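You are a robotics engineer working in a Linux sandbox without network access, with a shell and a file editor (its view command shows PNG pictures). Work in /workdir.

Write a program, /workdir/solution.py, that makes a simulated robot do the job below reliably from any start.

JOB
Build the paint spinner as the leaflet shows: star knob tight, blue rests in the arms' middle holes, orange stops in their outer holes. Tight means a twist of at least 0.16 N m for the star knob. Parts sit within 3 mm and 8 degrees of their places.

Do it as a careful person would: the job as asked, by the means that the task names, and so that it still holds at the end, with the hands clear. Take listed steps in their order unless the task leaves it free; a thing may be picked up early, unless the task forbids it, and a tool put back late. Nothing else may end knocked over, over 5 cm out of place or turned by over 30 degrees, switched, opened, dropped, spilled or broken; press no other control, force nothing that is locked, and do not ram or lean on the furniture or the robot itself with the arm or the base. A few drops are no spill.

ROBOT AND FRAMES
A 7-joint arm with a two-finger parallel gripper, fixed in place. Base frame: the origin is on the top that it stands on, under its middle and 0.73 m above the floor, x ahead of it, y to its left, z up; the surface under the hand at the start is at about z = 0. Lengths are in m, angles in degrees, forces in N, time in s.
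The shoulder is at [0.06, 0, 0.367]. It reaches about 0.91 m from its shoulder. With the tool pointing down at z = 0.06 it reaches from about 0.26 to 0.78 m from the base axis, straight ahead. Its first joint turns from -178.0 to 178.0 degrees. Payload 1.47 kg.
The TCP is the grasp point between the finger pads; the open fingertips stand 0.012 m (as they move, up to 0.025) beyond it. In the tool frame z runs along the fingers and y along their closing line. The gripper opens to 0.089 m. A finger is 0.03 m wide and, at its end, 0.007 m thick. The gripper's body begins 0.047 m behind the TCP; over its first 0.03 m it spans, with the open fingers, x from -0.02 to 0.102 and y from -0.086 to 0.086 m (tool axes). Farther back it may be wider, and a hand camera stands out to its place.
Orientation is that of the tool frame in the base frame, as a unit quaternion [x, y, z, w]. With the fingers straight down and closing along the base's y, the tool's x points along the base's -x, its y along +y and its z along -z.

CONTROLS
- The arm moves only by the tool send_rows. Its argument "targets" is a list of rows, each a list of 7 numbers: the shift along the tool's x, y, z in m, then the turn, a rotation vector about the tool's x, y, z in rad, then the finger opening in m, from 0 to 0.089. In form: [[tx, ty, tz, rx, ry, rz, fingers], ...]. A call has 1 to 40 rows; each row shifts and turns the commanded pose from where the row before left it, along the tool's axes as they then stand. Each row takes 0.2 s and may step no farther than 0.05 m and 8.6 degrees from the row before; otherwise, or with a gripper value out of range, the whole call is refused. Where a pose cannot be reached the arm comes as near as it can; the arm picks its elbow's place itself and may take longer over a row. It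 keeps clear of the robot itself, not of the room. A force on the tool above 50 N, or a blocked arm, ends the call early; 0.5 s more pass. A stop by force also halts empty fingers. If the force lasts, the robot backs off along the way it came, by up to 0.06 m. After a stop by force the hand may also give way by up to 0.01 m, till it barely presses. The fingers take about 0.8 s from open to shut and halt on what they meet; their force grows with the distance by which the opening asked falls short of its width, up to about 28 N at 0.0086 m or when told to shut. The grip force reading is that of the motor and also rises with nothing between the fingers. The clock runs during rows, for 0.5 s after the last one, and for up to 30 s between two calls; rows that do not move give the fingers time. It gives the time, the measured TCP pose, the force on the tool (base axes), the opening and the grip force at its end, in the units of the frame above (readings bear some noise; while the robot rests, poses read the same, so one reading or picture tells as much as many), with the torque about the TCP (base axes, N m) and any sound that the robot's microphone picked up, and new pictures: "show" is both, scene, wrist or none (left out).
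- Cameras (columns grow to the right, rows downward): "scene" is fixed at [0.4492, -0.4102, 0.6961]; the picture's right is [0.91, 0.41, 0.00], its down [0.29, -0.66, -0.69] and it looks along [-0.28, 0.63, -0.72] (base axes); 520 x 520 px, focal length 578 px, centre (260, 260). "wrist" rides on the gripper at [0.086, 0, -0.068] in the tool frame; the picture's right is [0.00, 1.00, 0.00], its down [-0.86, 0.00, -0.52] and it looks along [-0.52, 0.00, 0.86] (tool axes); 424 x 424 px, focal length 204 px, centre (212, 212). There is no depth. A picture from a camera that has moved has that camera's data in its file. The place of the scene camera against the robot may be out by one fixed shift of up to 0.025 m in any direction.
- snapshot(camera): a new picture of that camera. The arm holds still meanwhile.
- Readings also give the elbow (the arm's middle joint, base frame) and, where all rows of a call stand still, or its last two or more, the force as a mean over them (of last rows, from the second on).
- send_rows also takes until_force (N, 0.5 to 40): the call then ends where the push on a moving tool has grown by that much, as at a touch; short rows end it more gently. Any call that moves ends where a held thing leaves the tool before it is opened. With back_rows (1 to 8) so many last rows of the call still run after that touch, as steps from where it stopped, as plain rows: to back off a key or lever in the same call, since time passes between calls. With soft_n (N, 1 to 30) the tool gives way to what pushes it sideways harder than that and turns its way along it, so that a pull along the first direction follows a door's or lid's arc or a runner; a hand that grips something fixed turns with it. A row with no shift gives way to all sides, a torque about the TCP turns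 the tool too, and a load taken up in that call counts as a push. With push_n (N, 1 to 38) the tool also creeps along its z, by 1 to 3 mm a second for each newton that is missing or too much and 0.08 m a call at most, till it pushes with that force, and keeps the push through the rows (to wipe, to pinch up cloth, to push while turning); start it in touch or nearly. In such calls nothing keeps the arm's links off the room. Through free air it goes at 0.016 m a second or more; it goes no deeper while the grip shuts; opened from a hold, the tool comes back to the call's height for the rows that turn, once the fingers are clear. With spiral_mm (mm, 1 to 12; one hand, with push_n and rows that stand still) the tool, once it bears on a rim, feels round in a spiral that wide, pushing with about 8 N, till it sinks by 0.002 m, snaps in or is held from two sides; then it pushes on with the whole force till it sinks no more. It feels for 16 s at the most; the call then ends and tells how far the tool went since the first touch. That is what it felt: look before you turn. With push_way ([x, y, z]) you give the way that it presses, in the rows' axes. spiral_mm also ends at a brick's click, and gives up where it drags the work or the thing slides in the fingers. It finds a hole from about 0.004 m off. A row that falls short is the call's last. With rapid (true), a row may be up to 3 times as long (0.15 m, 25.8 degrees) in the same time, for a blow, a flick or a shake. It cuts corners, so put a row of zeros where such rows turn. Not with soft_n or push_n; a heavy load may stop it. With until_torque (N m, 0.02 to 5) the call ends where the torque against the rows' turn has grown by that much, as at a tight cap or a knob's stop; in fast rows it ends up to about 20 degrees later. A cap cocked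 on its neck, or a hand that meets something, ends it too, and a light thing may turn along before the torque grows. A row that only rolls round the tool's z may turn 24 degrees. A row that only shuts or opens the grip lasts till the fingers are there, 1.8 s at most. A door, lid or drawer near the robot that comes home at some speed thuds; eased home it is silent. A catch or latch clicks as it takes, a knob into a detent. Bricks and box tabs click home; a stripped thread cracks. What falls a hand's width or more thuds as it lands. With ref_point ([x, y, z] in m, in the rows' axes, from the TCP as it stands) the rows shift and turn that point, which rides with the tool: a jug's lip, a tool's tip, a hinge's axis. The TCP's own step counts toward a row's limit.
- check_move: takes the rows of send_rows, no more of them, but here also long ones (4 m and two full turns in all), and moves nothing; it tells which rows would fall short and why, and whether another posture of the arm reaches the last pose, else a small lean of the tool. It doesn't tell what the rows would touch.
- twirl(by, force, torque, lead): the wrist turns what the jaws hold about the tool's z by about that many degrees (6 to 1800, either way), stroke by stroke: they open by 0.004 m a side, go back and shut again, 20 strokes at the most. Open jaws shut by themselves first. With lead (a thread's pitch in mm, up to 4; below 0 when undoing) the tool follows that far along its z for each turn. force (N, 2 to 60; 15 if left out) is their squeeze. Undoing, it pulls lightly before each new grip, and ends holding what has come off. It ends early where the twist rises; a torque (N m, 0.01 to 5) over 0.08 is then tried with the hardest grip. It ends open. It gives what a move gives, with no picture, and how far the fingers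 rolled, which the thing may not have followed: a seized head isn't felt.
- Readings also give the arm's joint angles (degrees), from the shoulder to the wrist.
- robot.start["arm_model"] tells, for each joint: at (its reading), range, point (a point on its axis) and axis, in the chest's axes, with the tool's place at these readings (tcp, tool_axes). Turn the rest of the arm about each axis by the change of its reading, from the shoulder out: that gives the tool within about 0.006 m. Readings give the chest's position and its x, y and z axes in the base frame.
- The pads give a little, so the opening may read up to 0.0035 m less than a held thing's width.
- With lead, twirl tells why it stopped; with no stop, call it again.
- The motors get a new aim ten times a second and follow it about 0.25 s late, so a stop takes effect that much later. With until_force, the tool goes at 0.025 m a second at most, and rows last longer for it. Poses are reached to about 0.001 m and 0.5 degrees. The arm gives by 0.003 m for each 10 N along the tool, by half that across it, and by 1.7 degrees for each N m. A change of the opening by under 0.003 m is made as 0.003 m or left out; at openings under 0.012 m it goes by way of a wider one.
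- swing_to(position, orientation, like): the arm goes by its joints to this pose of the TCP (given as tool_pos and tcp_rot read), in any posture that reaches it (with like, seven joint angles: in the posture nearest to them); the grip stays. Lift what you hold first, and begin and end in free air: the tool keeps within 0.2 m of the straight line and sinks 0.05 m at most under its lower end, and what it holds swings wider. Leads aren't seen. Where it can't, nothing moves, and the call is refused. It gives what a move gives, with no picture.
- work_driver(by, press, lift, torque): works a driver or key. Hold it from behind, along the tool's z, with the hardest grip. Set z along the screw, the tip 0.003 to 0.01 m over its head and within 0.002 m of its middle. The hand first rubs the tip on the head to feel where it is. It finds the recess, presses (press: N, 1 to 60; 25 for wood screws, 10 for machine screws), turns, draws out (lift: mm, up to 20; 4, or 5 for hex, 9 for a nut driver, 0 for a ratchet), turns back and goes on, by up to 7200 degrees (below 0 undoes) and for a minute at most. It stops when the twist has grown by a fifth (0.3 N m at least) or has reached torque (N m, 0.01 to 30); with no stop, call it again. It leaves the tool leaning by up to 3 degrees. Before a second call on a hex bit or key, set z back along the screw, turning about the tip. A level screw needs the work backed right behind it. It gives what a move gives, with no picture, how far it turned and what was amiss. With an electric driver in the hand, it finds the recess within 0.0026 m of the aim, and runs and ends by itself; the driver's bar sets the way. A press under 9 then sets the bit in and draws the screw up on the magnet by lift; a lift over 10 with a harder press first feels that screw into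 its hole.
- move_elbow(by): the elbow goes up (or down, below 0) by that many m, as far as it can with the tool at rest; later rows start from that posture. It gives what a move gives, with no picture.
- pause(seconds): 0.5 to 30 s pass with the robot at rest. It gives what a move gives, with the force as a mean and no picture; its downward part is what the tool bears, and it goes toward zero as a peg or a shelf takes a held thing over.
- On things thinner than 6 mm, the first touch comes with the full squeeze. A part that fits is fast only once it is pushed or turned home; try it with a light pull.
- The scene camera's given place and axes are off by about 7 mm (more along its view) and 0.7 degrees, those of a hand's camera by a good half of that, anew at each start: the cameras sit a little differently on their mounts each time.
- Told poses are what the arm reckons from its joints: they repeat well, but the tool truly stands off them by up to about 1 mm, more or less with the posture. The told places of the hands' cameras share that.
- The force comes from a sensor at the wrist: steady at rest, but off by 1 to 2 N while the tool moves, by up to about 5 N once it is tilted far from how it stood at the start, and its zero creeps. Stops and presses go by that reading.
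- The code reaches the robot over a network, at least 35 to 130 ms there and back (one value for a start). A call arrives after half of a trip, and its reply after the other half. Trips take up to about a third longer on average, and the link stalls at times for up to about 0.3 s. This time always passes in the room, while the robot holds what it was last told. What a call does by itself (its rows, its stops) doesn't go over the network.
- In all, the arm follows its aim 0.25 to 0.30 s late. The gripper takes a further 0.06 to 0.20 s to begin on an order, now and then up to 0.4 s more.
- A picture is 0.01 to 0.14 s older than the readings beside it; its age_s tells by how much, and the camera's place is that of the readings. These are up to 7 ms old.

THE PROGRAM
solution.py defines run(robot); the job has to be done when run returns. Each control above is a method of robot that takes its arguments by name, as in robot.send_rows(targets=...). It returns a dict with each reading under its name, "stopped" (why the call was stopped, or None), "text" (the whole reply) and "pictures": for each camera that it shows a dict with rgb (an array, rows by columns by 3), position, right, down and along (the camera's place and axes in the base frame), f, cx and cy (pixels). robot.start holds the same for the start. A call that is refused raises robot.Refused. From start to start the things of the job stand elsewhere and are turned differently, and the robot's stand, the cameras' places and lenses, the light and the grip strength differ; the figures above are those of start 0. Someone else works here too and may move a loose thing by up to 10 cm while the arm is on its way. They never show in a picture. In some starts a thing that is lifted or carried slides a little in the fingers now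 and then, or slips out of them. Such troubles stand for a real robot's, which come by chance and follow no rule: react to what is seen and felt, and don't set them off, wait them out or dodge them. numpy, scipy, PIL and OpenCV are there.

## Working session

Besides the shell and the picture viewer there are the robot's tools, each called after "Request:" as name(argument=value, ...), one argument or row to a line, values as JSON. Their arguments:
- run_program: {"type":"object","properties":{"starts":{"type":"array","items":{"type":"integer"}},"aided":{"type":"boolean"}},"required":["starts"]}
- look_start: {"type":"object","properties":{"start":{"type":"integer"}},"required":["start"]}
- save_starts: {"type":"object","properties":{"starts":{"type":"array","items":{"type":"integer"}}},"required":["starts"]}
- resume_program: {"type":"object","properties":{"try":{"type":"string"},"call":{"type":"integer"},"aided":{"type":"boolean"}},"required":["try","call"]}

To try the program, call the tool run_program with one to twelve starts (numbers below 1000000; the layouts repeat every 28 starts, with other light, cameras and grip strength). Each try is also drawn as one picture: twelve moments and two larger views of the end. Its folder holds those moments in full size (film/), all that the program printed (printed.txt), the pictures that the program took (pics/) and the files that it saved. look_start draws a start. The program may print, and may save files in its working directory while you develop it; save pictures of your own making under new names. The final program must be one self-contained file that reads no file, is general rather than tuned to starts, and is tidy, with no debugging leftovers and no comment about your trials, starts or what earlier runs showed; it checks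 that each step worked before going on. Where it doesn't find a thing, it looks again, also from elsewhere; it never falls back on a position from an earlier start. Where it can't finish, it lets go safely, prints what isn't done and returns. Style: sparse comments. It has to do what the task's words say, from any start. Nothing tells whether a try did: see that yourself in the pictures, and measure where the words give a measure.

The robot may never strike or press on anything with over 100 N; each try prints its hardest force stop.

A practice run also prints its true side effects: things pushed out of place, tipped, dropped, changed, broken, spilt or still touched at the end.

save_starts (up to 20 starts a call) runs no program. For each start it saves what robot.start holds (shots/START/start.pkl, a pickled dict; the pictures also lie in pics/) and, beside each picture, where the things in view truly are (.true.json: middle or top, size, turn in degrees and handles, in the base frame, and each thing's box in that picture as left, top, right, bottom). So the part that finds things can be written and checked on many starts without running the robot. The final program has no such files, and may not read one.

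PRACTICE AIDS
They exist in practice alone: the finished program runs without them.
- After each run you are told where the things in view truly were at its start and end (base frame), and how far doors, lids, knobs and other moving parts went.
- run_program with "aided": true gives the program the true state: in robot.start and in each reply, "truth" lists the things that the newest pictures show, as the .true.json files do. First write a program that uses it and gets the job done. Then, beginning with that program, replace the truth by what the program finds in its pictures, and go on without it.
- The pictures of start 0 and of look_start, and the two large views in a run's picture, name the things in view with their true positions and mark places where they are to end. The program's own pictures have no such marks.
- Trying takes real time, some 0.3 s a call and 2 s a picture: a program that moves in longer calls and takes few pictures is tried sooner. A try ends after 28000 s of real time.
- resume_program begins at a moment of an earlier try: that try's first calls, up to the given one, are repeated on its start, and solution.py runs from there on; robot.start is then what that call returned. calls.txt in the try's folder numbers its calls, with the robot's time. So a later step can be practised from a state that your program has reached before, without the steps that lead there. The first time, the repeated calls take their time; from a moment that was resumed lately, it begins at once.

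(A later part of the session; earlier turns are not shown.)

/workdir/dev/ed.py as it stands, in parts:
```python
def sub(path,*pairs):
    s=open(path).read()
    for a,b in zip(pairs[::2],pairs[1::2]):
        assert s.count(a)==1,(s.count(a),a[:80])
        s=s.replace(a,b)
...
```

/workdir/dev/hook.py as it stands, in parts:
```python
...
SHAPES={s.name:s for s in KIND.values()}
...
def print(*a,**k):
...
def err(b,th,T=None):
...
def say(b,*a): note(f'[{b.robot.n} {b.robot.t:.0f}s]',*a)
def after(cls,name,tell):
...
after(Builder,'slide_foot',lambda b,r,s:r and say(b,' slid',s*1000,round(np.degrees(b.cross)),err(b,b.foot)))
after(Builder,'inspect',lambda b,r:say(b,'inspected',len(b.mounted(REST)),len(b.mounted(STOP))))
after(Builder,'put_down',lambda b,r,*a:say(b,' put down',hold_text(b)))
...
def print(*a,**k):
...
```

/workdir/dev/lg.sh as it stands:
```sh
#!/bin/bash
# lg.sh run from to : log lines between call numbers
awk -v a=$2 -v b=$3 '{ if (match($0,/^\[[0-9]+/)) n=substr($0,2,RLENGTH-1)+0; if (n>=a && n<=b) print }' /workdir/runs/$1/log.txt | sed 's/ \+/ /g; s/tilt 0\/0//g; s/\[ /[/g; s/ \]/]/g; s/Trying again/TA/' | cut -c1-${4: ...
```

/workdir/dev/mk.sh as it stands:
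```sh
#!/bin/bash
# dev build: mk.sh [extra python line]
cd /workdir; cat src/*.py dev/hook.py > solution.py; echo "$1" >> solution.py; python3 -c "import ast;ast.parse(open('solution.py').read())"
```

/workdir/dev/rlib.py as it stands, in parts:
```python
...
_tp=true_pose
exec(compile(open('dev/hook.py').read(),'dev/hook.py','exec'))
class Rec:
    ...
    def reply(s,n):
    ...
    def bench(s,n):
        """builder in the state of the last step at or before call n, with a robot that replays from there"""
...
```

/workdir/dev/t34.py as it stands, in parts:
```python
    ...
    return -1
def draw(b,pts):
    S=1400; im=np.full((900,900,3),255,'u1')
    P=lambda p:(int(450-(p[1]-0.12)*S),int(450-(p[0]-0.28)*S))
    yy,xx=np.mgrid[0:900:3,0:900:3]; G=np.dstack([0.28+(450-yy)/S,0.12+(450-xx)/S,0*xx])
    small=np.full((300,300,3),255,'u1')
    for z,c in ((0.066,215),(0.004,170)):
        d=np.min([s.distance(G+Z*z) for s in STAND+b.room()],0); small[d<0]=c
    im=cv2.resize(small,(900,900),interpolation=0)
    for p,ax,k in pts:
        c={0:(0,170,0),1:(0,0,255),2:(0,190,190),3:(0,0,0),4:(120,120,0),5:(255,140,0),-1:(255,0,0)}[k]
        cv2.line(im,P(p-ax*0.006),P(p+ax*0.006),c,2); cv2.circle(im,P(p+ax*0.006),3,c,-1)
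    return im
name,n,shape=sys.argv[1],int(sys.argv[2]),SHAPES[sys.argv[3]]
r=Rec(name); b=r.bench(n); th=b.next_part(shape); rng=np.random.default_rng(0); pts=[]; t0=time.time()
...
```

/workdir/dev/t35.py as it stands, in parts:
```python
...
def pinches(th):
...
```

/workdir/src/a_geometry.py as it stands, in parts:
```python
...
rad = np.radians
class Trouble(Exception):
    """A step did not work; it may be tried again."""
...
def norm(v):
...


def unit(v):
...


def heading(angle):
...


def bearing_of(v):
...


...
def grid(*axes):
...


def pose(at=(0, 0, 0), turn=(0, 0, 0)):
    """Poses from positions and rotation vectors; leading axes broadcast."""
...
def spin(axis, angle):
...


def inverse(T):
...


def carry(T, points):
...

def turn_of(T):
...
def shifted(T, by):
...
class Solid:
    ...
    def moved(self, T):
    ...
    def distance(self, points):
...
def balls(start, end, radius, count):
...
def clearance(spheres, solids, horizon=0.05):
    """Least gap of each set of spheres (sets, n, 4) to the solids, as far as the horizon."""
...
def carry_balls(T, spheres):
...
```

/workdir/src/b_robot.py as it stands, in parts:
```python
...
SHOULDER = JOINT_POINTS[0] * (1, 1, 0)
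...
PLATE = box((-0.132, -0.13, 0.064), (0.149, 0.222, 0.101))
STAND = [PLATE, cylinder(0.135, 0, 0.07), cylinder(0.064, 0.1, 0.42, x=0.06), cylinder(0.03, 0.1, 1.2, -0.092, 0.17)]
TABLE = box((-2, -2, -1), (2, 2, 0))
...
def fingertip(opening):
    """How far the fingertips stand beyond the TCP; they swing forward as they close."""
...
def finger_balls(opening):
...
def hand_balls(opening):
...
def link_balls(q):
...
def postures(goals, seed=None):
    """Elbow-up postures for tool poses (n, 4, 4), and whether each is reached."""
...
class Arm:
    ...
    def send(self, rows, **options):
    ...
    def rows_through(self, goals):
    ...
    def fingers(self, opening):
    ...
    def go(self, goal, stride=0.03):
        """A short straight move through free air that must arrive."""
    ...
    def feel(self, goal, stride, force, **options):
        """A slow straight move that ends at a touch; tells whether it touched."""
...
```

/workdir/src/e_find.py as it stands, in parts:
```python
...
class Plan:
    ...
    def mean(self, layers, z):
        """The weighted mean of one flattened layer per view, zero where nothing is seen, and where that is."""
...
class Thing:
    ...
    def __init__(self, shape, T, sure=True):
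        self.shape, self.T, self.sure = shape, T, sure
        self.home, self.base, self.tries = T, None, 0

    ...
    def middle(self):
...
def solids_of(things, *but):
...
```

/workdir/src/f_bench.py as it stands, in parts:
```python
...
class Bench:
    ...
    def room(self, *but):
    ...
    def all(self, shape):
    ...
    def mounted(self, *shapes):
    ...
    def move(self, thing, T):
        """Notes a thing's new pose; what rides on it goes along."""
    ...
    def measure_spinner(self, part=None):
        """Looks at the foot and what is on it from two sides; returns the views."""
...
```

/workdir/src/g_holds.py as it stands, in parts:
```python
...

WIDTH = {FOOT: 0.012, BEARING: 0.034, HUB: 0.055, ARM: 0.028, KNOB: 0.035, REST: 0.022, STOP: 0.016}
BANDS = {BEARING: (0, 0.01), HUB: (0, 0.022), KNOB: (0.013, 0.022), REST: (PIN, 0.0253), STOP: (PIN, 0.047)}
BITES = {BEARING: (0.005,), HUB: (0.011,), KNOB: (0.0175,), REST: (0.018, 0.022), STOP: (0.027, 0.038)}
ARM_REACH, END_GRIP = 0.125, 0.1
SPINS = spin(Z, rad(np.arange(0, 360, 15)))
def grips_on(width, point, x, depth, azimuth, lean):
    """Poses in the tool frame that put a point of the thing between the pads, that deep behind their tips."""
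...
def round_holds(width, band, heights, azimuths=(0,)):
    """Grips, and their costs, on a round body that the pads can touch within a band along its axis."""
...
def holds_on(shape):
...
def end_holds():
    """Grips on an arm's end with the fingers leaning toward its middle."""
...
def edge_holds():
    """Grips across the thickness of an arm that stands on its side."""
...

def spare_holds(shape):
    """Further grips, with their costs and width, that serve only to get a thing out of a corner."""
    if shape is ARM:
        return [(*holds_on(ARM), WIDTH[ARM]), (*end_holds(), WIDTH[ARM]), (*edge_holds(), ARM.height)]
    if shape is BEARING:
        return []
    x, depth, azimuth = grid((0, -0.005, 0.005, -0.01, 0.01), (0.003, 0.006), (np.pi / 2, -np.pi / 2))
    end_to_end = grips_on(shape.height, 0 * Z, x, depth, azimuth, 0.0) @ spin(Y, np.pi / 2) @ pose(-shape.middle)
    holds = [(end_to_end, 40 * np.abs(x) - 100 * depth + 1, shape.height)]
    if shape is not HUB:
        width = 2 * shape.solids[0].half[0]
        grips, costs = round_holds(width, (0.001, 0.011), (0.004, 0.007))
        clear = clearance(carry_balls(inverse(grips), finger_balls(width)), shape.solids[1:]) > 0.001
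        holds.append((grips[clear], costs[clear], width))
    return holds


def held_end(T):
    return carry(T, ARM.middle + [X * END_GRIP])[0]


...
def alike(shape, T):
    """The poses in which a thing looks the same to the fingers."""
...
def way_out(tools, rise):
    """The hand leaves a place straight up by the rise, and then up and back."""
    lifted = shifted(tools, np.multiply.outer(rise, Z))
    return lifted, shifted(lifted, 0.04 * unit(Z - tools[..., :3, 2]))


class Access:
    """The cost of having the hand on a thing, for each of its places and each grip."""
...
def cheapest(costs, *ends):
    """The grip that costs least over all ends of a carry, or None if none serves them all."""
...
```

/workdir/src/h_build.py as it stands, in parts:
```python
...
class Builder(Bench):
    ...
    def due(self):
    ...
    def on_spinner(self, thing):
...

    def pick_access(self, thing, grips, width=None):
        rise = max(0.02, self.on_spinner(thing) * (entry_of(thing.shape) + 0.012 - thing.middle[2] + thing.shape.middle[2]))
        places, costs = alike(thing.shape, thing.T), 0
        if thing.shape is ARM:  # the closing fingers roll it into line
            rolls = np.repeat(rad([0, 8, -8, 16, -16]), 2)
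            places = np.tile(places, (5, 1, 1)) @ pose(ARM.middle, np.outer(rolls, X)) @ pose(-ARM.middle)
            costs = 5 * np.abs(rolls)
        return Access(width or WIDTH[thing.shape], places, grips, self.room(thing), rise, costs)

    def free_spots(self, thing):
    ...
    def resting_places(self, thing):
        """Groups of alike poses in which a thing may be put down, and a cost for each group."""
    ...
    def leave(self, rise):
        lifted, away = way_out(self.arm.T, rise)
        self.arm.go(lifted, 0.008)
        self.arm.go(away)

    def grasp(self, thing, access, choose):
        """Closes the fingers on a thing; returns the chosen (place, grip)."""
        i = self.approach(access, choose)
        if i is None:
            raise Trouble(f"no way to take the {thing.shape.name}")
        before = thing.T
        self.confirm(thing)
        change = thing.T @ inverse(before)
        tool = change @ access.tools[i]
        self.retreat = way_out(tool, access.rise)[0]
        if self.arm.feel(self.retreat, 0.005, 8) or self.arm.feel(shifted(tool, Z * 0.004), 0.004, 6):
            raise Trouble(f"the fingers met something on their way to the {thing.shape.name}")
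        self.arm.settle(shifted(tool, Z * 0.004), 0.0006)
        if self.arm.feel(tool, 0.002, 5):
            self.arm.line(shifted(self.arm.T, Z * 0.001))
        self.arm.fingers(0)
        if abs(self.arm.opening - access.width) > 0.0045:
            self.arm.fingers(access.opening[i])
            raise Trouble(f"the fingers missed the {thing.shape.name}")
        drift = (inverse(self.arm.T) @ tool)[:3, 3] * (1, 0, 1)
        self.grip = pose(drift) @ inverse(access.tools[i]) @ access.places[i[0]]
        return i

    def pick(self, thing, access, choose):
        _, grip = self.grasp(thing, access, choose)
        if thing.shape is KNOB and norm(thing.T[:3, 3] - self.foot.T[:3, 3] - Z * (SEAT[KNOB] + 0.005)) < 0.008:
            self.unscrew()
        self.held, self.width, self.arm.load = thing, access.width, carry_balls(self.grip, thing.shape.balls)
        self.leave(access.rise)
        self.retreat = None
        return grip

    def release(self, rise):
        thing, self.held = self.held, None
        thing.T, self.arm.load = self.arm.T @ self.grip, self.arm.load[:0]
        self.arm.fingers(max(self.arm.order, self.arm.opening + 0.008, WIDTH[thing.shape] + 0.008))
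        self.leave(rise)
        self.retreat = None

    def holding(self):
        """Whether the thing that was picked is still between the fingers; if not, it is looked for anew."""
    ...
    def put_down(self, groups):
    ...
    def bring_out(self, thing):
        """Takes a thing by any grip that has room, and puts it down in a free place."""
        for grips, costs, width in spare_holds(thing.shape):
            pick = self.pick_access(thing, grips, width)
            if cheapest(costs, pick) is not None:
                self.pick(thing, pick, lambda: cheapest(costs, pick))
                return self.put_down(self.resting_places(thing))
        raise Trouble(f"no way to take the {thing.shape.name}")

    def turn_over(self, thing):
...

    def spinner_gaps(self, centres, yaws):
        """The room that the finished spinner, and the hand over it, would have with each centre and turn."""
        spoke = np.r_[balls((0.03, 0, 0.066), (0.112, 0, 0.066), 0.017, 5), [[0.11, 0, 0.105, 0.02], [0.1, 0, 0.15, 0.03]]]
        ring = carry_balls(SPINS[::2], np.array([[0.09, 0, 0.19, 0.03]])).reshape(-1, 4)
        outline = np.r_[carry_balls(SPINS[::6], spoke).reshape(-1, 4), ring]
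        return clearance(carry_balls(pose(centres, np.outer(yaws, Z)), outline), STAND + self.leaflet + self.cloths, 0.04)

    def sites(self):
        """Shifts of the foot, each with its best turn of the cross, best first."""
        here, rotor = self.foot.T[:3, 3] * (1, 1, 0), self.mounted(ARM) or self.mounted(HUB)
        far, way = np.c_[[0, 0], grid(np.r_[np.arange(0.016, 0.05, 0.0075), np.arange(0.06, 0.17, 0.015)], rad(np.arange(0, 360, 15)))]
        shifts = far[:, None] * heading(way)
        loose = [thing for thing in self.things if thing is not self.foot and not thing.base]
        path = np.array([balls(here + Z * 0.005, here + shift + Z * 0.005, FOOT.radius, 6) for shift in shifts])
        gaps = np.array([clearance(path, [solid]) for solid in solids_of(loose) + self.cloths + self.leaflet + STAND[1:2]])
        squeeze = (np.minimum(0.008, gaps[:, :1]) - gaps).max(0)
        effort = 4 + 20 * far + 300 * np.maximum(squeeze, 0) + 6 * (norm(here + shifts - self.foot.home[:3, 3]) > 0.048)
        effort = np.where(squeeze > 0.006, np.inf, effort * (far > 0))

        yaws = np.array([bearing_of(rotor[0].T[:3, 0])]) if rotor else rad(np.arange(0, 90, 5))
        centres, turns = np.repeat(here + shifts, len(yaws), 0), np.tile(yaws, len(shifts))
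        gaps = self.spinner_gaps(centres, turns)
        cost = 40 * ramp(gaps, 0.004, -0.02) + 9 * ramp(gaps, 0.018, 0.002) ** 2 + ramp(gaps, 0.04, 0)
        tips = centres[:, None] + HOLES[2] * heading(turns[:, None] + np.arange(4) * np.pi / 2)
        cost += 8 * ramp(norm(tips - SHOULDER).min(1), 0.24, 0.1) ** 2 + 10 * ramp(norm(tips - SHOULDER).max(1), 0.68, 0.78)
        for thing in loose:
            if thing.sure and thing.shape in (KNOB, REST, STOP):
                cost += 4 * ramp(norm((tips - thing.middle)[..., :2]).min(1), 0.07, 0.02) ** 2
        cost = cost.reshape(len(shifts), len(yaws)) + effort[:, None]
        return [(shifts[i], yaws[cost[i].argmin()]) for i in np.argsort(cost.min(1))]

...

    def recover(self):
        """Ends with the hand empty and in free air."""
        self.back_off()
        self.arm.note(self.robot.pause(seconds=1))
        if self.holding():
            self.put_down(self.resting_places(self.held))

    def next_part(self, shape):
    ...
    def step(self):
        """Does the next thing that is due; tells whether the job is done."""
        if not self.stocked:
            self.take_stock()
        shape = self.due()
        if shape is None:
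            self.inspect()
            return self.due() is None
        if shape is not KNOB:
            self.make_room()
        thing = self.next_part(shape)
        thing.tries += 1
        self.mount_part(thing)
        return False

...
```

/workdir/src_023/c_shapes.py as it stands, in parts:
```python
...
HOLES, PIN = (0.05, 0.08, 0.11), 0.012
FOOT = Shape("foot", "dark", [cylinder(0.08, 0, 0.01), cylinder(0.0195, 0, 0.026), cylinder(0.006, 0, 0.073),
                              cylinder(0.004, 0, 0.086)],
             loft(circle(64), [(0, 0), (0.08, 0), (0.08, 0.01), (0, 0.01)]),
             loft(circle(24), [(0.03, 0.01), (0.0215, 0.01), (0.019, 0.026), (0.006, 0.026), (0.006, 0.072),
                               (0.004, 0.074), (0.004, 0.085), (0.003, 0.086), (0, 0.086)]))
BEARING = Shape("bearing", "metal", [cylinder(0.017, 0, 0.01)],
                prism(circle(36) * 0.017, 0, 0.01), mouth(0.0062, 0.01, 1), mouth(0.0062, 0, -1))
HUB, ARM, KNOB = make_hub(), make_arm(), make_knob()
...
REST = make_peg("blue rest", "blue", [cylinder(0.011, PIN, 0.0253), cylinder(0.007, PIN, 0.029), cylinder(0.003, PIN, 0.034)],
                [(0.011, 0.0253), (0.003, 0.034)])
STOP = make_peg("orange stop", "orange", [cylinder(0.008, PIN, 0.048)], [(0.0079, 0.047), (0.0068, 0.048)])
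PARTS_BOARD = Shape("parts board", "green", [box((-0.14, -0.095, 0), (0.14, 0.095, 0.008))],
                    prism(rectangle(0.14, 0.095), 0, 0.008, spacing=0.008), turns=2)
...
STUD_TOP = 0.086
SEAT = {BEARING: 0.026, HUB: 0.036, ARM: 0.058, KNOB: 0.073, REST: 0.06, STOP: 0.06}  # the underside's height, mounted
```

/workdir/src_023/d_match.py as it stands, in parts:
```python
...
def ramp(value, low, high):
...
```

View /workdir/pics/m.png

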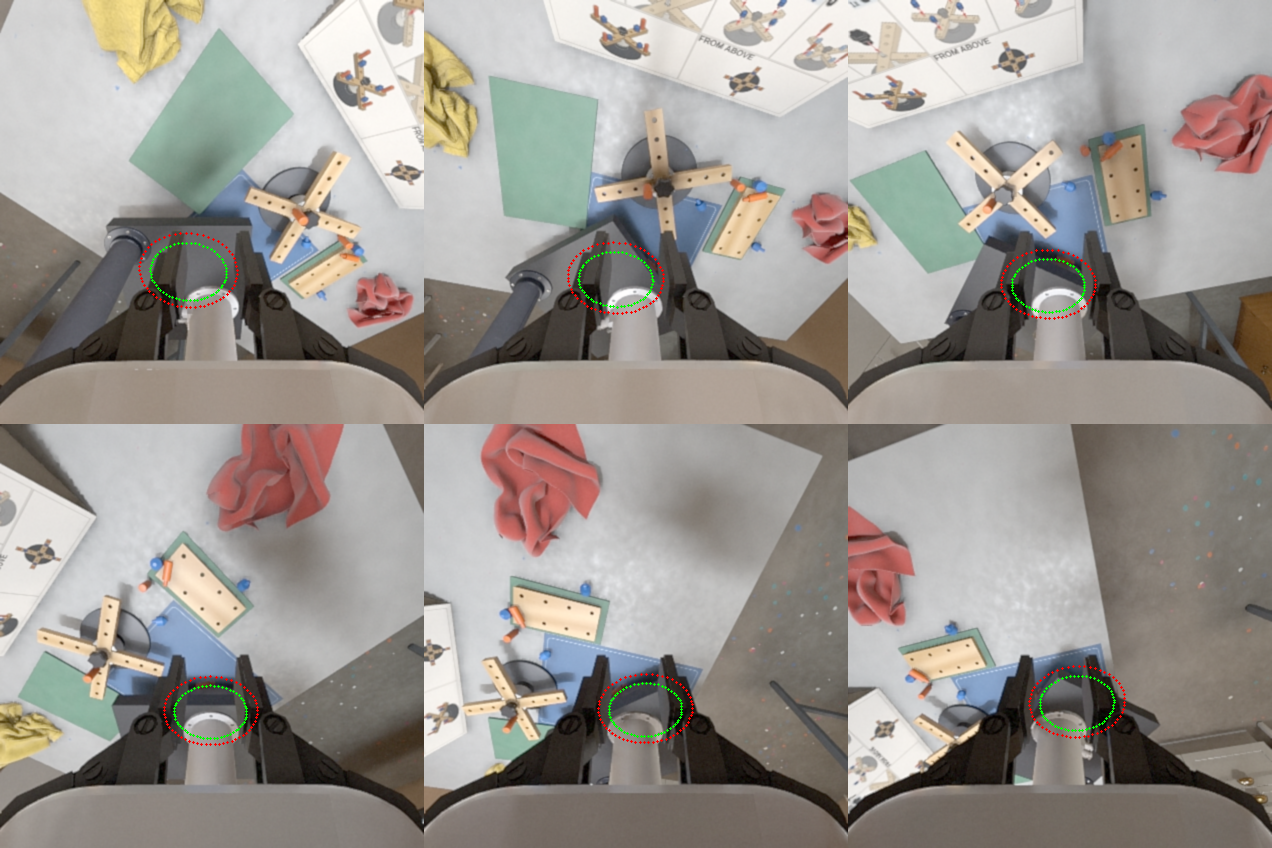

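```bash
cd /workdir; cp -r src src_027; cat > /tmp/e1.py <<'E'
exec(open('dev/ed.py').read())
s=open('src/g_holds.py').read()
a=s.index('def spare_holds'); z=s.index('def held_end')
s=s[:a]+'''def pinches(shape, T, azimuth):
    """Grips on a thing just as it lies, closing across the azimuth, with their costs and width."""
    points = carry(T, shape.points)
    across = points @ heading(azimuth + np.pi / 2)
    touches = np.array([points[np.abs(across - end) < 0.0005].mean(0) for end in (across.min(), across.max())])
    x, depth, turn, lean = grid((0, -0.005, 0.005, -0.01, 0.01), (0.002, 0.006, 0.012), (0, np.pi), rad(np.arange(-75, 76, 15)))
    width = np.ptp(across)
    grips = grips_on(width, touches.mean(0), x, depth, azimuth + turn, lean)
    on_pads = carry(grips, touches)
    firm = np.all((np.abs(on_pads[..., 0]) < 0.014) & (on_pads[..., 2] < fingertip(width) - 0.0015), 1)
    return grips[firm] @ T, (40 * np.abs(x) + 100 * (0.012 - depth))[firm], width


def spare_holds(shape, T):
    """Sets of grips, with their costs and width, that serve to get a thing out of a corner."""
    if shape is ARM:
        return [(*holds_on(ARM), WIDTH[ARM]), (*end_holds(), WIDTH[ARM]), (*edge_holds(), ARM.height)]
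    turns = rad([0, 90, 15, -15, 75, -75, 30, -30, 60, -60, 45, -45])
    return [(*holds_on(shape), WIDTH[shape])] + [pinches(shape, T, bearing_of(T[:3, 2]) + turn) for turn in turns]


'''+s[z:]
open('src/g_holds.py','w').write(s)
sub('src/g_holds.py','''    """The hand leaves a place straight up by the rise, and then up and back."""
    lifted = shifted(tools, np.multiply.outer(rise, Z))
    return lifted, shifted(lifted, 0.04 * unit(Z - tools[..., :3, 2]))''','''    """The hand leaves a place straight up by the rise, and then up and back; from under things, only back."""
    lifted = shifted(tools, Z * rise)
    return lifted, shifted(lifted, 0.04 * unit(Z * (rise > LOW_RISE) - tools[..., :3, 2]))''',
'WIDTH = {FOOT: 0.012, BEARING','WIDTH = {BEARING',
'ARM_REACH, END_GRIP = 0.125, 0.1','ARM_REACH, END_GRIP, LOW_RISE = 0.125, 0.1, 0.006')
E
python3 /tmp/e1.py; cat dev/ed.py; grep -n "FOOT" src/h_build.py
```

```text
def sub(path,*pairs):
    s=open(path).read()
    for a,b in zip(pairs[::2],pairs[1::2]):
        assert s.count(a)==1,(s.count(a),a[:80])
        s=s.replace(a,b)
    open(path,'w').write(s)
417:        path = np.array([balls(here + Z * 0.005, here + shift + Z * 0.005, FOOT.radius, 6) for shift in shifts])
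450:        width, band = (WIDTH[KNOB], (0.086, 0.095)) if self.mounted(KNOB) else (WIDTH[FOOT], (top, STUD_TOP))
```

```bash
cd /workdir; cat > /tmp/e2.py <<'E'
exec(open('dev/ed.py').read())
p='src/h_build.py'
s=open(p).read()
a=s.index('    def sites(self)'); z=s.index('    def recover(self)')
s=s[:a]+'''    def sites(self, part):
        """Shifts of the foot, each with its best turn of the cross, best first."""
        here, rotor = self.foot.T[:3, 3] * (1, 1, 0), self.mounted(ARM) or self.mounted(HUB)
        far, way = np.c_[[0, 0], grid(np.r_[np.arange(0.016, 0.05, 0.0075), np.arange(0.06, 0.17, 0.015)], rad(np.arange(0, 360, 15)))]
        shifts = far[:, None] * heading(way)
        loose = [thing for thing in self.things if thing is not self.foot and not thing.base]
        path = np.array([balls(here + Z * 0.005, here + shift + Z * 0.005, FOOT.radius, 6) for shift in shifts])
        gaps = np.array([clearance(path, [solid]) for solid in solids_of(loose) + self.cloths + self.leaflet + STAND[1:2]])
        squeeze = (np.minimum(0.008, gaps[:, :1]) - gaps).max(0)
        effort = 4 + 20 * far + 300 * np.maximum(squeeze, 0) + 6 * (norm(here + shifts - self.foot.home[:3, 3]) > 0.048)
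        effort = np.where(squeeze > 0.006, np.inf, effort * (far > 0))

        turns = np.outer((1, -1), rad(np.arange(0, 46, 5)))
        frames = pose((here + shifts)[:, None, None], (turns + (bearing_of(rotor[0].T[:3, 0]) if rotor else 0))[..., None] * Z)
        gaps = self.spinner_gaps(frames.reshape(-1, 4, 4)).reshape(frames.shape[:3])
        cost = effort[:, None, None] + 40 * ramp(gaps, 0.004, -0.02) + 9 * ramp(gaps, 0.018, 0.002) ** 2 + ramp(gaps, 0.04, 0)
        cost += 3 * bool(rotor) * (turns != 0)
        if self.mounted(ARM):
            cost[np.minimum.accumulate(gaps, -1) < np.minimum(gaps[..., :1], 0) - 0.002] = np.inf
        tips = carry(frames, HOLES[2] * SPINS[::6, :3, 0])
        cost += 8 * ramp(norm(tips - SHOULDER).min(-1), 0.24, 0.1) ** 2 + 10 * ramp(norm(tips - SHOULDER).max(-1), 0.68, 0.78)
        for thing in loose:
            if thing.sure and thing.shape in (KNOB, REST, STOP):
                cost += 4 * ramp(norm((tips - thing.middle)[..., :2]).min(-1), 0.07, 0.02) ** 2
        rides = norm((part.middle - here)[:2]) < FOOT.radius
        aside, along = np.sort(np.abs(carry(inverse(frames[:1] if rides else frames), part.middle[None])[..., 0, :2])).transpose(3, 0, 1, 2)
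        cost += 50 * part.cornered * ramp(np.hypot(aside, np.maximum(along - ARM_REACH, 0)), 0.11, 0)
        options = [(row.min(), shift, turns.flat[row.argmin()]) for shift, row in zip(shifts, cost)] + [(cost[0, 0, 0], shifts[0], 0)]
        return [option[1:] for option in sorted(options, key=lambda option: option[0])]

    def make_room(self, part):
        """Slides the foot and turns the rotor if the arms, or the hand at a part, would lack room."""
        self.foot.tries += 1
        for attempt in range(5 * bool(self.foot.tries % 3)):
            for shift, turn in self.sites(part):
                if not shift.any() and not (turn and self.mounted(HUB)):
                    self.cross, self.foot.tries = turn, 0
                    return
                if not attempt or (self.slide_foot(shift) if shift.any() else self.turn_rotor(turn)):
                    break
            self.measure_spinner()

    def take_hold(self, thing, width, grips, costs, riders, change, rise):
        """Grasps a piece of the spinner, if a grip has room both before and after a change of its pose."""
        solids = self.room(self.foot, *self.mounted())
        ends = [Access(width, (T @ thing.T)[None], grips, solids + [solid.moved(T) for solid in riders], rise) for T in (np.eye(4), change)]
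        return cheapest(costs, *ends) is not None and bool(self.grasp(thing, ends[0], lambda: cheapest(costs, *ends)))

    def slide_foot(self, shift):
        """Drags the foot by its spindle; tells whether there was a grip for that."""
        foot = self.foot
        top = max([0.04] + [SEAT[thing.shape] + thing.shape.height for thing in self.mounted(BEARING, HUB, ARM)])
        width, band = (WIDTH[KNOB], (0.086, 0.095)) if self.mounted(KNOB) else (0.012 if top < 0.06 else 0.009, (top, STUD_TOP))
        grips, costs = round_holds(width, band, (band[0] + 0.008, band[1] - 0.005), bearing_of(shift) + rad([45, 90, 135, -45, -90, -135]))
        costs, grips = costs + 3 * np.abs(grips[:, 0, :3] @ unit(shift)), grips @ pose(-foot.T[:3, 3]) @ foot.T
        riders, rise = solids_of(self.mounted(), *self.mounted(KNOB)) + foot.solids[:2], STUD_TOP + 0.02 - band[0]
        if not self.take_hold(foot, width, grips, costs, riders, pose(shift), rise):
            return False
        start = self.arm.T
        bearing_weight = {"push_n": 13, "push_way": start[2, :3].tolist()}
        self.arm.send([[0, 0, 0, 0, 0, 0, 0]] * 4, **bearing_weight)
        self.arm.feel(shifted(self.arm.T, shift), 0.002, 35, **bearing_weight)
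        self.arm.fingers(width + 0.018)
        self.move(foot, shifted(foot.T, (self.arm.T - start)[:3, 3] * (1, 1, 0)))
        self.leave(rise)
        return True

    def turn_rotor(self, angle):
        """Turns the rotor by an arm or by the hub; tells whether there was a grip for that."""
        hub, centre = self.mounted(HUB)[0], self.foot.T[:3, 3]
        arc = pose(centre, np.outer(np.linspace(0, angle, 9)[1:], Z)) @ pose(-centre)
        for thing in (self.mounted(ARM) or [hub])[::-1]:
            grips, costs = holds_on(thing.shape)
            grips = np.concatenate([grips @ turn for turn in alike(thing.shape, np.eye(4))])
            riders = solids_of([self.foot, *self.mounted()], thing)
            if self.take_hold(thing, WIDTH[thing.shape], grips, np.resize(costs, len(grips)), riders, arc[-1], 0.05):
                start = self.arm.T
                self.arm.send(self.arm.rows_through(arc @ start), until_force=12)
                self.arm.fingers(WIDTH[thing.shape] + 0.008)
                self.move(hub, pose(centre, Z * turn_of(self.arm.T @ inverse(start))[2]) @ pose(-centre) @ hub.T)
                self.leave(0.05)
                return True
        return False

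    def back_off(self):
        """Leaves a tight place the way that the hand came."""
        if self.retreat is not None:
            self.leave(max(0, self.retreat[2, 3] - self.arm.T[2, 3]))

'''+s[z:]
open(p,'w').write(s)
sub(p,'''    def spinner_gaps(self, centres, yaws):
        """The room that the finished spinner, and the hand over it, would have with each centre and turn."""''','''    def spinner_gaps(self, frames):
        """The room that the finished spinner, and the hand over it, would have in each pose."""''',
'carry_balls(pose(centres, np.outer(yaws, Z)), outline)','carry_balls(frames, outline)',
'''        lifted, away = way_out(self.arm.T, rise)
        self.arm.go(lifted, 0.008)''','''        self.retreat, (lifted, away) = None, way_out(self.arm.T, rise)
        self.arm.go(lifted, 0.008)''',
'''        self.held, self.width, self.arm.load = thing, access.width, carry_balls(self.grip, thing.shape.balls)
        self.leave(access.rise)
        self.retreat = None
''','''        self.held, self.width, self.arm.load = thing, self.arm.opening, carry_balls(self.grip, thing.shape.balls)
        thing.cornered = 0
        self.leave(access.rise)
''','''        self.leave(rise)
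        self.retreat = None

    def holding''','''        self.leave(rise)

    def holding''',
'''        if abs(self.arm.opening - access.width) > 0.0045:''','''        if not min(access.width, WIDTH.get(thing.shape, 1)) - 0.0045 < self.arm.opening < access.width + 0.0045:''',
'''    def pick_access(self, thing, grips, width=None):
        rise = max(0.02, self''','''    def pick_access(self, thing, grips, width=None, rise=0.02):
        rise = max(rise, self''',
'''        return Access(width or WIDTH[thing.shape], places, grips, self.room(thing), rise, costs)
''','''        access = Access(width or WIDTH[thing.shape], places, grips, self.room(thing), rise, costs)
        access.cost += np.random.default_rng(thing.tries).uniform(0, 3 * max(0, thing.tries - 1), access.cost.shape)
        return access
''',
'''        for grips, costs, width in spare_holds(thing.shape):
            pick = self.pick_access(thing, grips, width)
            if cheapest(costs, pick) is not None:
                self.pick(thing, pick, lambda: cheapest(costs, pick))
                return self.put_down(self.resting_places(thing))
        raise Trouble(f"no way to take the {thing.shape.name}")
''','''        ways = [(costs, self.pick_access(thing, grips, width, rise)) for rise in (0.02, LOW_RISE)
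                for grips, costs, width in spare_holds(thing.shape, alike(thing.shape, thing.T)[0]) if len(grips)]
        ways = [way for way in ways if cheapest(*way) is not None]
        thing.cornered += 1
        if not ways:
            raise Trouble(f"no way to take the {thing.shape.name}")
        costs, pick = ways[(thing.cornered - 1) // 2 % len(ways)]
        self.pick(thing, pick, lambda: cheapest(costs, pick))
        self.put_down(self.resting_places(thing))
''',
'''        if shape is not KNOB:
            self.make_room()
        thing = self.next_part(shape)
''','''        thing = self.next_part(shape)
        if thing.cornered or not (shape is KNOB or self.on_spinner(thing)):
            self.make_room(thing)
''')
sub('src/e_find.py','self.home, self.base, self.tries = T, None, 0','self.home, self.base, self.tries, self.cornered = T, None, 0, 0')
sub('dev/hook.py',"after(Builder,'inspect'","after(Builder,'turn_rotor',lambda b,r,a:r and say(b,' turned rotor',round(np.degrees(a)),b.arm.reply['contact_force'],err(b,b.mounted(HUB)[0])))\nafter(Builder,'bring_out',lambda b,r,th:say(b,' brought out',th.shape.name))\nafter(Builder,'inspect'")
E
python3 /tmp/e2.py; cat > dev/t37.py <<'E'
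exec(open('dev/rlib.py').read())
for name,n in (('027_start30',200),('026_start49',390),('027_start28',33),('027_start53',33),('026_start33',33),('026_start33',140),('026_start33',300)):
    r=Rec(name); n=min(k for k in r.states if k>=n) if n==33 else n; b=r.bench(n)
    if not b.things:
        b=r.bench(sorted(r.states)[1])
    th=b.next_part(b.due()); t0=time.time()
    for c in (0,1,2):
        th.cornered=c; s=b.sites(th); print(name,n,th.shape.name,c,[(x[:2]*1000,round(np.degrees(t))) for x,t in s[:2]],round(time.time()-t0,2))
E
export OMP_NUM_THREADS=1 OPENBLAS_NUM_THREADS=1; python3 dev/t37.py
```

```text
027_start30 200 arm 0 [(array([0., 0.]), 0), (array([0., 0.]), 0)] 0.1
027_start30 200 arm 1 [(array([0., 0.]), 0), (array([0., 0.]), 0)] 0.18
027_start30 200 arm 2 [(array([0., 0.]), 0), (array([0., 0.]), 0)] 0.27
026_start49 390 blue rest 0 [(array([0., 0.]), 0), (array([0., 0.]), 0)] 0.09
026_start49 390 blue rest 1 [(array([-37.2,  10. ]), 10), (array([ 45. , -77.9]), -35)] 0.17
026_start49 390 blue rest 2 [(array([ 45. , -77.9]), -35), (array([ 37.5, -65. ]), -40)] 0.25
027_start28 92 hub 0 [(array([0., 0.]), -30), (array([-11.3,  11.3]), -25)] 0.09
027_start28 92 hub 1 [(array([0., 0.]), -20), (array([ 11.3, -11.3]), -25)] 0.18
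027_start28 92 hub 2 [(array([0., 0.]), -20), (array([ 11.3, -11.3]), -25)] 0.27
027_start53 86 hub 0 [(array([0., 0.]), -30), (array([-8. , 13.9]), -25)] 0.08
027_start53 86 hub 1 [(array([13.9, -8. ]), -35), (array([ 11.3, -11.3]), -30)] 0.17
027_start53 86 hub 2 [(array([13.9, -8. ]), -35), (array([ 11.3, -11.3]), -30)] 0.25
026_start33 108 hub 0 [(array([0., 0.]), -20), (array([-13.9,   8. ]), -20)] 0.1
026_start33 108 hub 1 [(array([ 58. , -15.5]), -15), (array([60.,  0.]), -5)] 0.19
026_start33 108 hub 2 [(array([ 58. , -15.5]), -15), (array([60.,  0.]), -5)] 0.29
026_start33 140 hub 0 [(array([0., 0.]), -20), (array([-13.9,   8. ]), -20)] 0.09
026_start33 140 hub 1 [(array([ 58. , -15.5]), -15), (array([60.,  0.]), -5)] 0.18
026_start33 140 hub 2 [(array([ 58. , -15.5]), -15), (array([60.,  0.]), -5)] 0.26
026_start33 300 blue rest 0 [(array([0., 0.]), 0), (array([0., 0.]), 0)] 0.08
026_start33 300 blue rest 1 [(array([0., 0.]), 0), (array([0., 0.]), 0)] 0.16
026_start33 300 blue rest 2 [(array([0., 0.]), 0), (array([0., 0.]), 0)] 0.24
```

```bash
cd /workdir; cat > dev/t35.py <<'E'
exec(open('dev/rlib.py').read())
src=open('dev/t34.py').read(); exec(src[src.index('def draw'):src.index('name,n,shape')])
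def ordinary(b,th):
    g,c=holds_on(th.shape); return cheapest(c,b.pick_access(th,g)) is not None
def spare(b,th):
    return any(cheapest(c,b.pick_access(th,g,w,rise)) is not None for rise in (0.02,LOW_RISE) for g,c,w in spare_holds(th.shape,alike(th.shape,th.T)[0]) if len(g))
name,n,shape=sys.argv[1],int(sys.argv[2]),SHAPES[sys.argv[3]]
r=Rec(name); b=r.bench(n); th=b.next_part(shape); rng=np.random.default_rng(0); pts=[]; t0=time.time(); total=0
others=STAND+b.room(th); hub=b.mounted(HUB)[0]; F0,H0=b.foot.T,hub.T; far=[]
while len(pts)<int(sys.argv[4]):
    b.move(b.foot,F0); b.move(hub,H0)
    p=np.r_[b.foot.T[:2,3]+rng.uniform(-0.18,0.18,2)+(0.03,0),0]
    z=0.01 if norm(p-b.foot.T[:3,3])<0.078 else 0.008 if b.all(PARTS_BOARD)[0].solids[0].distance(p+Z*0.004)<0 else 0
    T=pose(p+Z*(z+shape.radius))@spin(Z,rng.uniform(0,7))@spin(Y,np.pi/2)@pose(-shape.middle)
    d=min(s.distance(carry(T,shape.points)).min()+0.005*(s in b.leaflet) for s in others)
    if d<-0.0007 or PLATE.distance(p+Z*0.08)<-0.015: continue
    th.T=T; total+=1
    if ordinary(b,th): continue
    k=0 if spare(b,th) else -1
    for c in (1,2,3):
        if k>=0: break
        th.cornered=c; shift,turn=b.sites(th)[0]
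        if not shift.any() and not turn: continue
        b.move(b.foot,shifted(b.foot.T,shift)); cc=b.foot.T[:3,3]; b.move(hub,pose(cc,Z*turn)@pose(-cc)@hub.T)
        if z==0.01: th.T=shifted(th.T,shift)
        if spare(b,th): k=(1,2,5)[c-1]; far.append(norm(b.foot.T[:3,3]-F0[:3,3]))
    pts.append((p,T[:3,2],k))
b.move(b.foot,F0); b.move(hub,H0); th.T=pose((1,1,1))
print(time.time()-t0,total,{k:sum(q[2]==k for q in pts) for k in (0,1,2,5,-1)},np.sort(far)*100)
Image.fromarray(draw(b,pts)).save(sys.argv[5])
E
export OMP_NUM_THREADS=1 OPENBLAS_NUM_THREADS=1; (timeout 550 python3 dev/t35.py 026_start49 390 'blue rest' 70 pics/m.png & timeout 550 python3 dev/t35.py 026_start33 400 'orange stop' 60 pics/m2.png; wait)
```

```text
144.2150650024414 112 {0: 27, 1: 14, 2: 0, 5: 0, -1: 19} [1.6 3.8 3.9 4.6 4.6 4.6 4.6 4.6 6.  6.  6.  7.5 7.5 9. ]
258.35809683799744 139 {0: 31, 1: 18, 2: 1, 5: 0, -1: 20} [1.6 3.1 3.1 4.6 4.6 4.6 6.  6.  6.  6.  7.5 7.5 7.5 7.5 7.5 7.5 9.  9.  9. ]
```

View /workdir/pics/m.png

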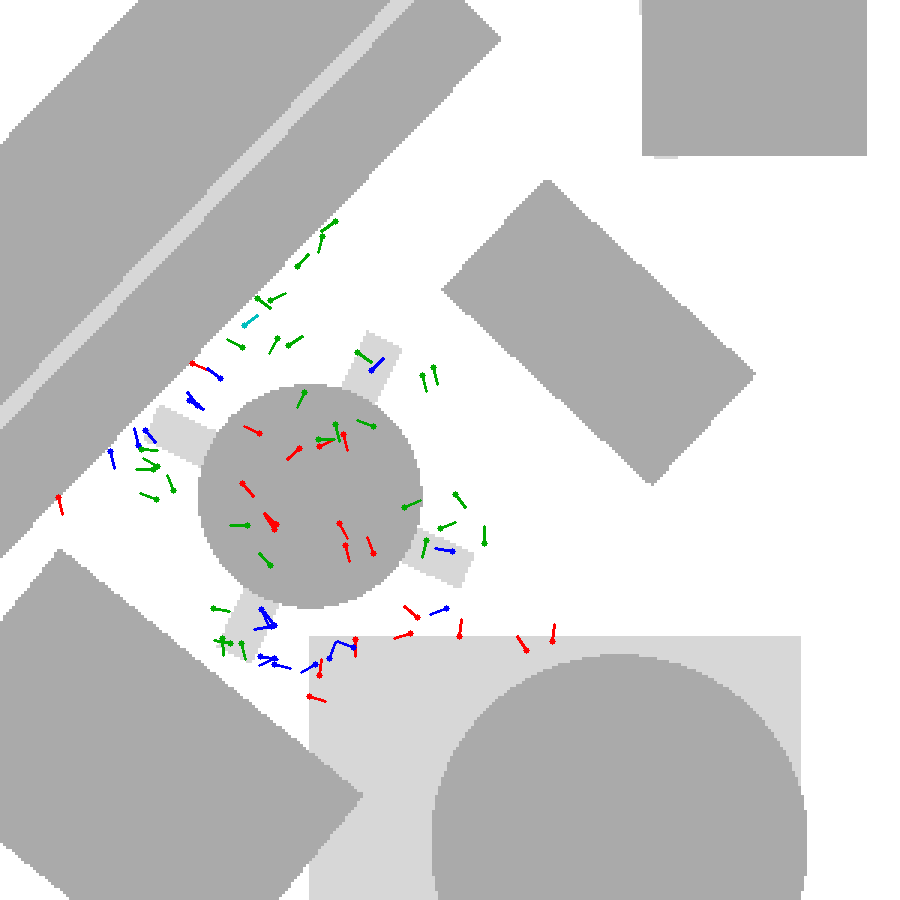

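```bash
cd /workdir; cat > dev/t38.py <<'E'
exec(open('dev/rlib.py').read())
r=Rec('026_start49'); b=r.bench(390); th=b.next_part(REST)
for p,yaw in (((0.148,0.05),0.0),((0.14,0.065),0.6),((0.116,0.015),1.5),((0.017,-0.117),0.3)):
    th.T=pose((*p,0.011))@spin(Z,yaw)@spin(Y,np.pi/2)@pose(-REST.middle)
    rows=[]
    for g,c,w in spare_holds(REST,alike(REST,th.T)[0]):
        a=b.pick_access(th,g,w,LOW_RISE); T=a.tools[np.isfinite(a.cost)]
        f=clearance(carry_balls(T,np.r_[finger_balls(w),finger_balls(w+0.007)]),[PLATE,TABLE]); h=clearance(carry_balls(T,hand_balls(w+0.014)),[PLATE,TABLE])
        ok=(f>0.0012)&(h>0.005); T=T[ok]
        if not len(T): rows.append((0,)); continue
        q,fine=postures(T); lk=clearance(link_balls(q)[:,3:],STAND+[TABLE])>0.008
        aw=way_out(T,LOW_RISE)[1]; ga=clearance(carry_balls(aw,np.r_[finger_balls(w+0.014),hand_balls(w+0.014)]),[PLATE,TABLE])>0.006
        base=clearance(carry_balls(T,finger_balls(w+0.007)),STAND[1:2])>0.0012
        room=clearance(carry_balls(T,hand_balls(w+0.014)),b.room(th))>0.005
        rows.append(tuple(int(x) for x in (len(T),fine.sum(),(fine&lk).sum(),(fine&lk&ga).sum(),(fine&lk&ga&base).sum(),(fine&lk&ga&base&room).sum())))
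    print(p,rows)
E
python3 dev/t38.py
```

```text
(0.148, 0.05) [(48, 23, 23, 10, 8, 2), (19, 8, 8, 5, 3, 1), (0,), (2, 0, 0, 0, 0, 0), (2, 0, 0, 0, 0, 0), (0,), (0,), (1, 0, 0, 0, 0, 0), (1, 0, 0, 0, 0, 0), (0,), (0,), (0,), (0,)]
(0.14, 0.065) [(1, 1, 1, 0, 0, 0), (1, 1, 1, 0, 0, 0), (0,), (0,), (1, 0, 0, 0, 0, 0), (0,), (0,), (0,), (2, 0, 0, 0, 0, 0), (0,), (0,), (0,), (0,)]
(0.116, 0.015) [(0,), (0,), (11, 0, 0, 0, 0, 0), (0,), (0,), (0,), (0,), (0,), (0,), (0,), (0,), (0,), (0,)]
(0.017, -0.117) [(0,), (0,), (33, 0, 0, 0, 0, 0), (0,), (0,), (5, 0, 0, 0, 0, 0), (0,), (0,), (0,), (0,), (0,), (0,), (0,)]
```

```bash
cd /workdir; python3 -c "
import pickle
exec(open('dev/rlib.py').read())
print(sorted(Rec('027_start30').states)[:12])"; dev/mk.sh "RESUME=('026_start49',376); STOP_AT=520"
```

```text
[0, 89, 128, 161, 177, 218, 233, 248, 263, 278, 293, 309]
```

Request:
resume_program(
  try="026_start49",
  call=376,
  aided=true,
)

```text
start 49: the program ran to its end; ended at 970 s after 150 calls; force stops 0; side effects: none; picture: runs/028_start49/film.png
truly, at the start (base frame, m): spinner foot middle [0.226, 0.184, 0.043], turned -45.0 degrees; spinner hub middle [0.087, 0.309, 0.024], turned -39.0 degrees; spinner arm middle [0.008, 0.417, 0.015], turned 50.0 degrees; spinner arm middle [0.041, 0.359, 0.015], turned 51.0 degrees; blue canvas rest middle [0.299, -0.02, 0.027], turned -43.0 degrees; blue canvas rest middle [0.332, 0.015, 0.027], turned -43.0 degrees; blue canvas rest middle [0.365, 0.05, 0.027], turned -43.0 degrees; blue canvas rest middle [0.469, 0.026, 0.017], turned -92.0 degrees; orange canvas stop middle [0.335, -0.055, 0.034], turned -43.0 degrees; orange canvas stop middle [0.368, -0.02, 0.034], turned -43.0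 degrees; orange canvas stop middle [0.401, 0.015, 0.034], turned -43.0 degrees; orange canvas stop middle [0.434, 0.05, 0.034], turned -43.0 degrees; star knob middle [0.164, 0.429, 0.02], turned 173.0 degrees; peg board middle [0.366, 0.015, 0.011], turned -43.0 degrees; spinner leaflet middle [0.441, 0.353, 0.133], turned -44.0 degrees; red tea towel middle [0.56, -0.097, 0.019], its own corners [[0.561, -0.046, 0.001], [0.475, -0.085, 0.024], [0.479, -0.14, 0.003], [0.655, -0.185, 0.001]], 33% lying open
truly, at the end (base frame, m): spinner foot middle [0.293, 0.144, 0.043], turned -44.0 degrees; spinner hub middle [0.293, 0.145, 0.052], turned -152.0 degrees; spinner arm middle [0.293, 0.145, 0.065], turned 28.0 degrees; spinner arm middle [0.293, 0.145, 0.065], turned -61.0 degrees; blue canvas rest middle [0.364, 0.181, 0.077], turned -12.0 degrees; blue canvas rest middle [0.331, 0.075, 0.077], turned -96.0 degrees; blue canvas rest middle [0.254, 0.215, 0.077], turned 74.0 degrees; blue canvas rest middle [0.336, 0.302, 0.011], turned 65.0 degrees; orange canvas stop middle [0.336, -0.055, 0.034], turned -43.0 degrees; orange canvas stop middle [0.368, -0.02, 0.034], turned -43.0 degrees; orange canvas stop middle [0.401, 0.015, 0.034], turned -43.0 degrees; orange canvas stop middle [0.434, 0.05, 0.034], turned -43.0 degrees; star knob middle [0.293, 0.144, 0.085], turned 149.0 degrees; spinner leaflet middle [0.441, 0.353, 0.133], turned -44.0 degrees; spinner parts board middle [0.05, 0.352, 0.004], turned -39.0 degrees; peg board middle [0.367, 0.014, 0.011], turned -43.0 degrees
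Trying again: no way to take the blue rest
END calls 526 pictures 119
```

```bash
cd /workdir; dev/lg.sh 028_start49 376 530 170 | head -60
```

```text
[381 730s] identify blue rest 2 0.43 err [0.1 0.5 1.5] tilt 90/90 true [336. 302. 11.]
[384 737s] identify blue rest 3 0.45 err [0.1 0.3 1.4] tilt 91/90 true [336. 302. 11.]
>>> TA: no way to take the blue rest
[388 748s] spinner 2 True err [-0.6 -0.7 0.7] |err [-1. -0.3 0.8] tilt 179/0 yaw 89.5|err [-0.8 0.1 0.5]  yaw -0.3
[392 751s] confirm err [-0.4 0.3 1.1]  true [248. 222. 43.]
[400 761s] grasp foot tool az 75 lean 0 side 0 grip [0.2 -0. 107.2] pitch -0.1 w 0.0338
[405 772s] slid [-37.2 10. 0.] 0 err [-36.1 10.3 1.1]  true [248. 222. 43.]
[409 777s] spinner 2 True err [-0.6 -0.2 0.9] |err [-1. 0.3 1.2] tilt 180/0 yaw 89.4|err [-0.8 0.5 0.7]  yaw -0.3
[413 782s] confirm err [-0.9 0.7 0.6]  yaw -0.1 true [212. 231. 65.]
[420 793s] grasp arm tool az 65 lean -0 side -0 grip [-44.9 0. 27.5] pitch 0.0 w 0.0281
[424 800s] turned rotor 10 [0.4, 1.0, 0.2] err [-1.1 0.4 -0.1]  yaw 9.6 true [212. 231. 52.]
[428 804s] spinner 2 True err [0.1 0.1 0.6] |err [-0.3 -0.7 -0.3] tilt 180/0 yaw 89.2|err [-0.6 -0.4 0.7] tilt 1/0 yaw 0.4
[434 811s] identify blue rest 2 0.54 err [-1.2 -0.1 0.8] tilt 90/90 true [336. 302. 11.]
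[437 817s] identify blue rest 3 0.54 err [-1.1 -0. 0.6] tilt 91/90 true [336. 302. 11.]
>>> TA: no way to take the blue rest
[442 826s] identify blue rest 2 0.49 err [-1. 0.1 0.3] tilt 91/90 true [336. 302. 11.]
[445 832s] identify blue rest 3 0.49 err [-1.1 0.1 0.1] tilt 91/90 true [336. 302. 11.]
>>> TA: no way to take the blue rest
[450 843s] identify blue rest 2 0.51 err [-0.7 -0. 0.4] tilt 89/90 true [336. 302. 11.]
[453 848s] identify blue rest 3 0.52 err [-0.8 -0. 0.5] tilt 90/90 true [336. 302. 11.]
>>> TA: no way to take the blue rest
[457 857s] spinner 2 True err [-0.1 0.2 0.4] |err [-0.7 -0.7 0.1] tilt 180/0 yaw 89.3|err [-0.8 -0.5 0.2]  yaw 0.6
[461 862s] confirm err [-0.5 0.1 0.4]  true [212. 231. 43.]
[465 868s] grasp foot tool az 45 lean 0 side 1 grip [-0.8 0. 107.2] pitch 0.1 w 0.0338
[471 888s] slid [84.9 -84.9 0.] 0 err [80.9 -86.3 0.4]  true [212. 231. 43.]
[475 893s] spinner 2 True err [-0.7 0.2 0.6] |err [-1.2 -0.3 0.4] tilt 180/0 yaw 88.4|err [-1.1 -0.4 0.4]  yaw -0.2
[479 898s] confirm err [-0.8 0.1 0.6]  yaw -0.2 true [293. 145. 65.]
[487 910s] grasp arm tool az 73 lean -0 side 0 grip [44.4 -0. 27.9] pitch -0.0 w 0.0281
[491 917s] turned rotor -40 [0.5, 1.1, -0.1] err [-1. -0.2 -0.3]  yaw -39.6 true [293. 145. 52.]
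[495 922s] spinner 2 True err [-0.1 0.4 0.8] |err [-0.7 -0.2 0.8] tilt 180/180 yaw 0.3|err [-0.8 -0.3 0.3] tilt 0/180 yaw 89.9
[499 926s] confirm err [-1. 0.1 0.8] tilt 0/180 yaw 89.9 true [293. 145. 65.]
[503 934s] grasp arm tool az 33 lean -8 side -1 grip [45.2 0. 21.3] pitch -8.0 w 0.0281
[507 941s] turned rotor -5 [0.3, 1.0, -0.1] err [-0.9 -0.3 0.2] tilt 1/0 yaw -3.7 true [293. 145. 52.]
[511 945s] spinner 2 True err [-0.1 0. 0.9] |err [-0.7 -0.4 0.8] tilt 180/0 yaw -89.1|err [-0.6 -0. 1.3]  yaw -0.4
[516 953s] identify blue rest 2 0.57 err [-1.4 -0.1 0.7] tilt 92/90 true [336. 302. 11.]
[518 955s] identify blue rest 3 0.56 err [-1.3 -0.1 0.3] tilt 92/90 true [336. 302. 11.]
>>> TA: no way to take the blue rest
[523 964s] identify blue rest 2 0.52 err [-0.6 0.1 0.2] tilt 91/90 true [336. 302. 11.]
[526 970s] identify blue rest 3 0.52 err [-1. 0.3 0.2] tilt 90/90 true [336. 302. 11.]
>>> TA: no way to take the blue rest
>>> END calls 526 pictures 119
```

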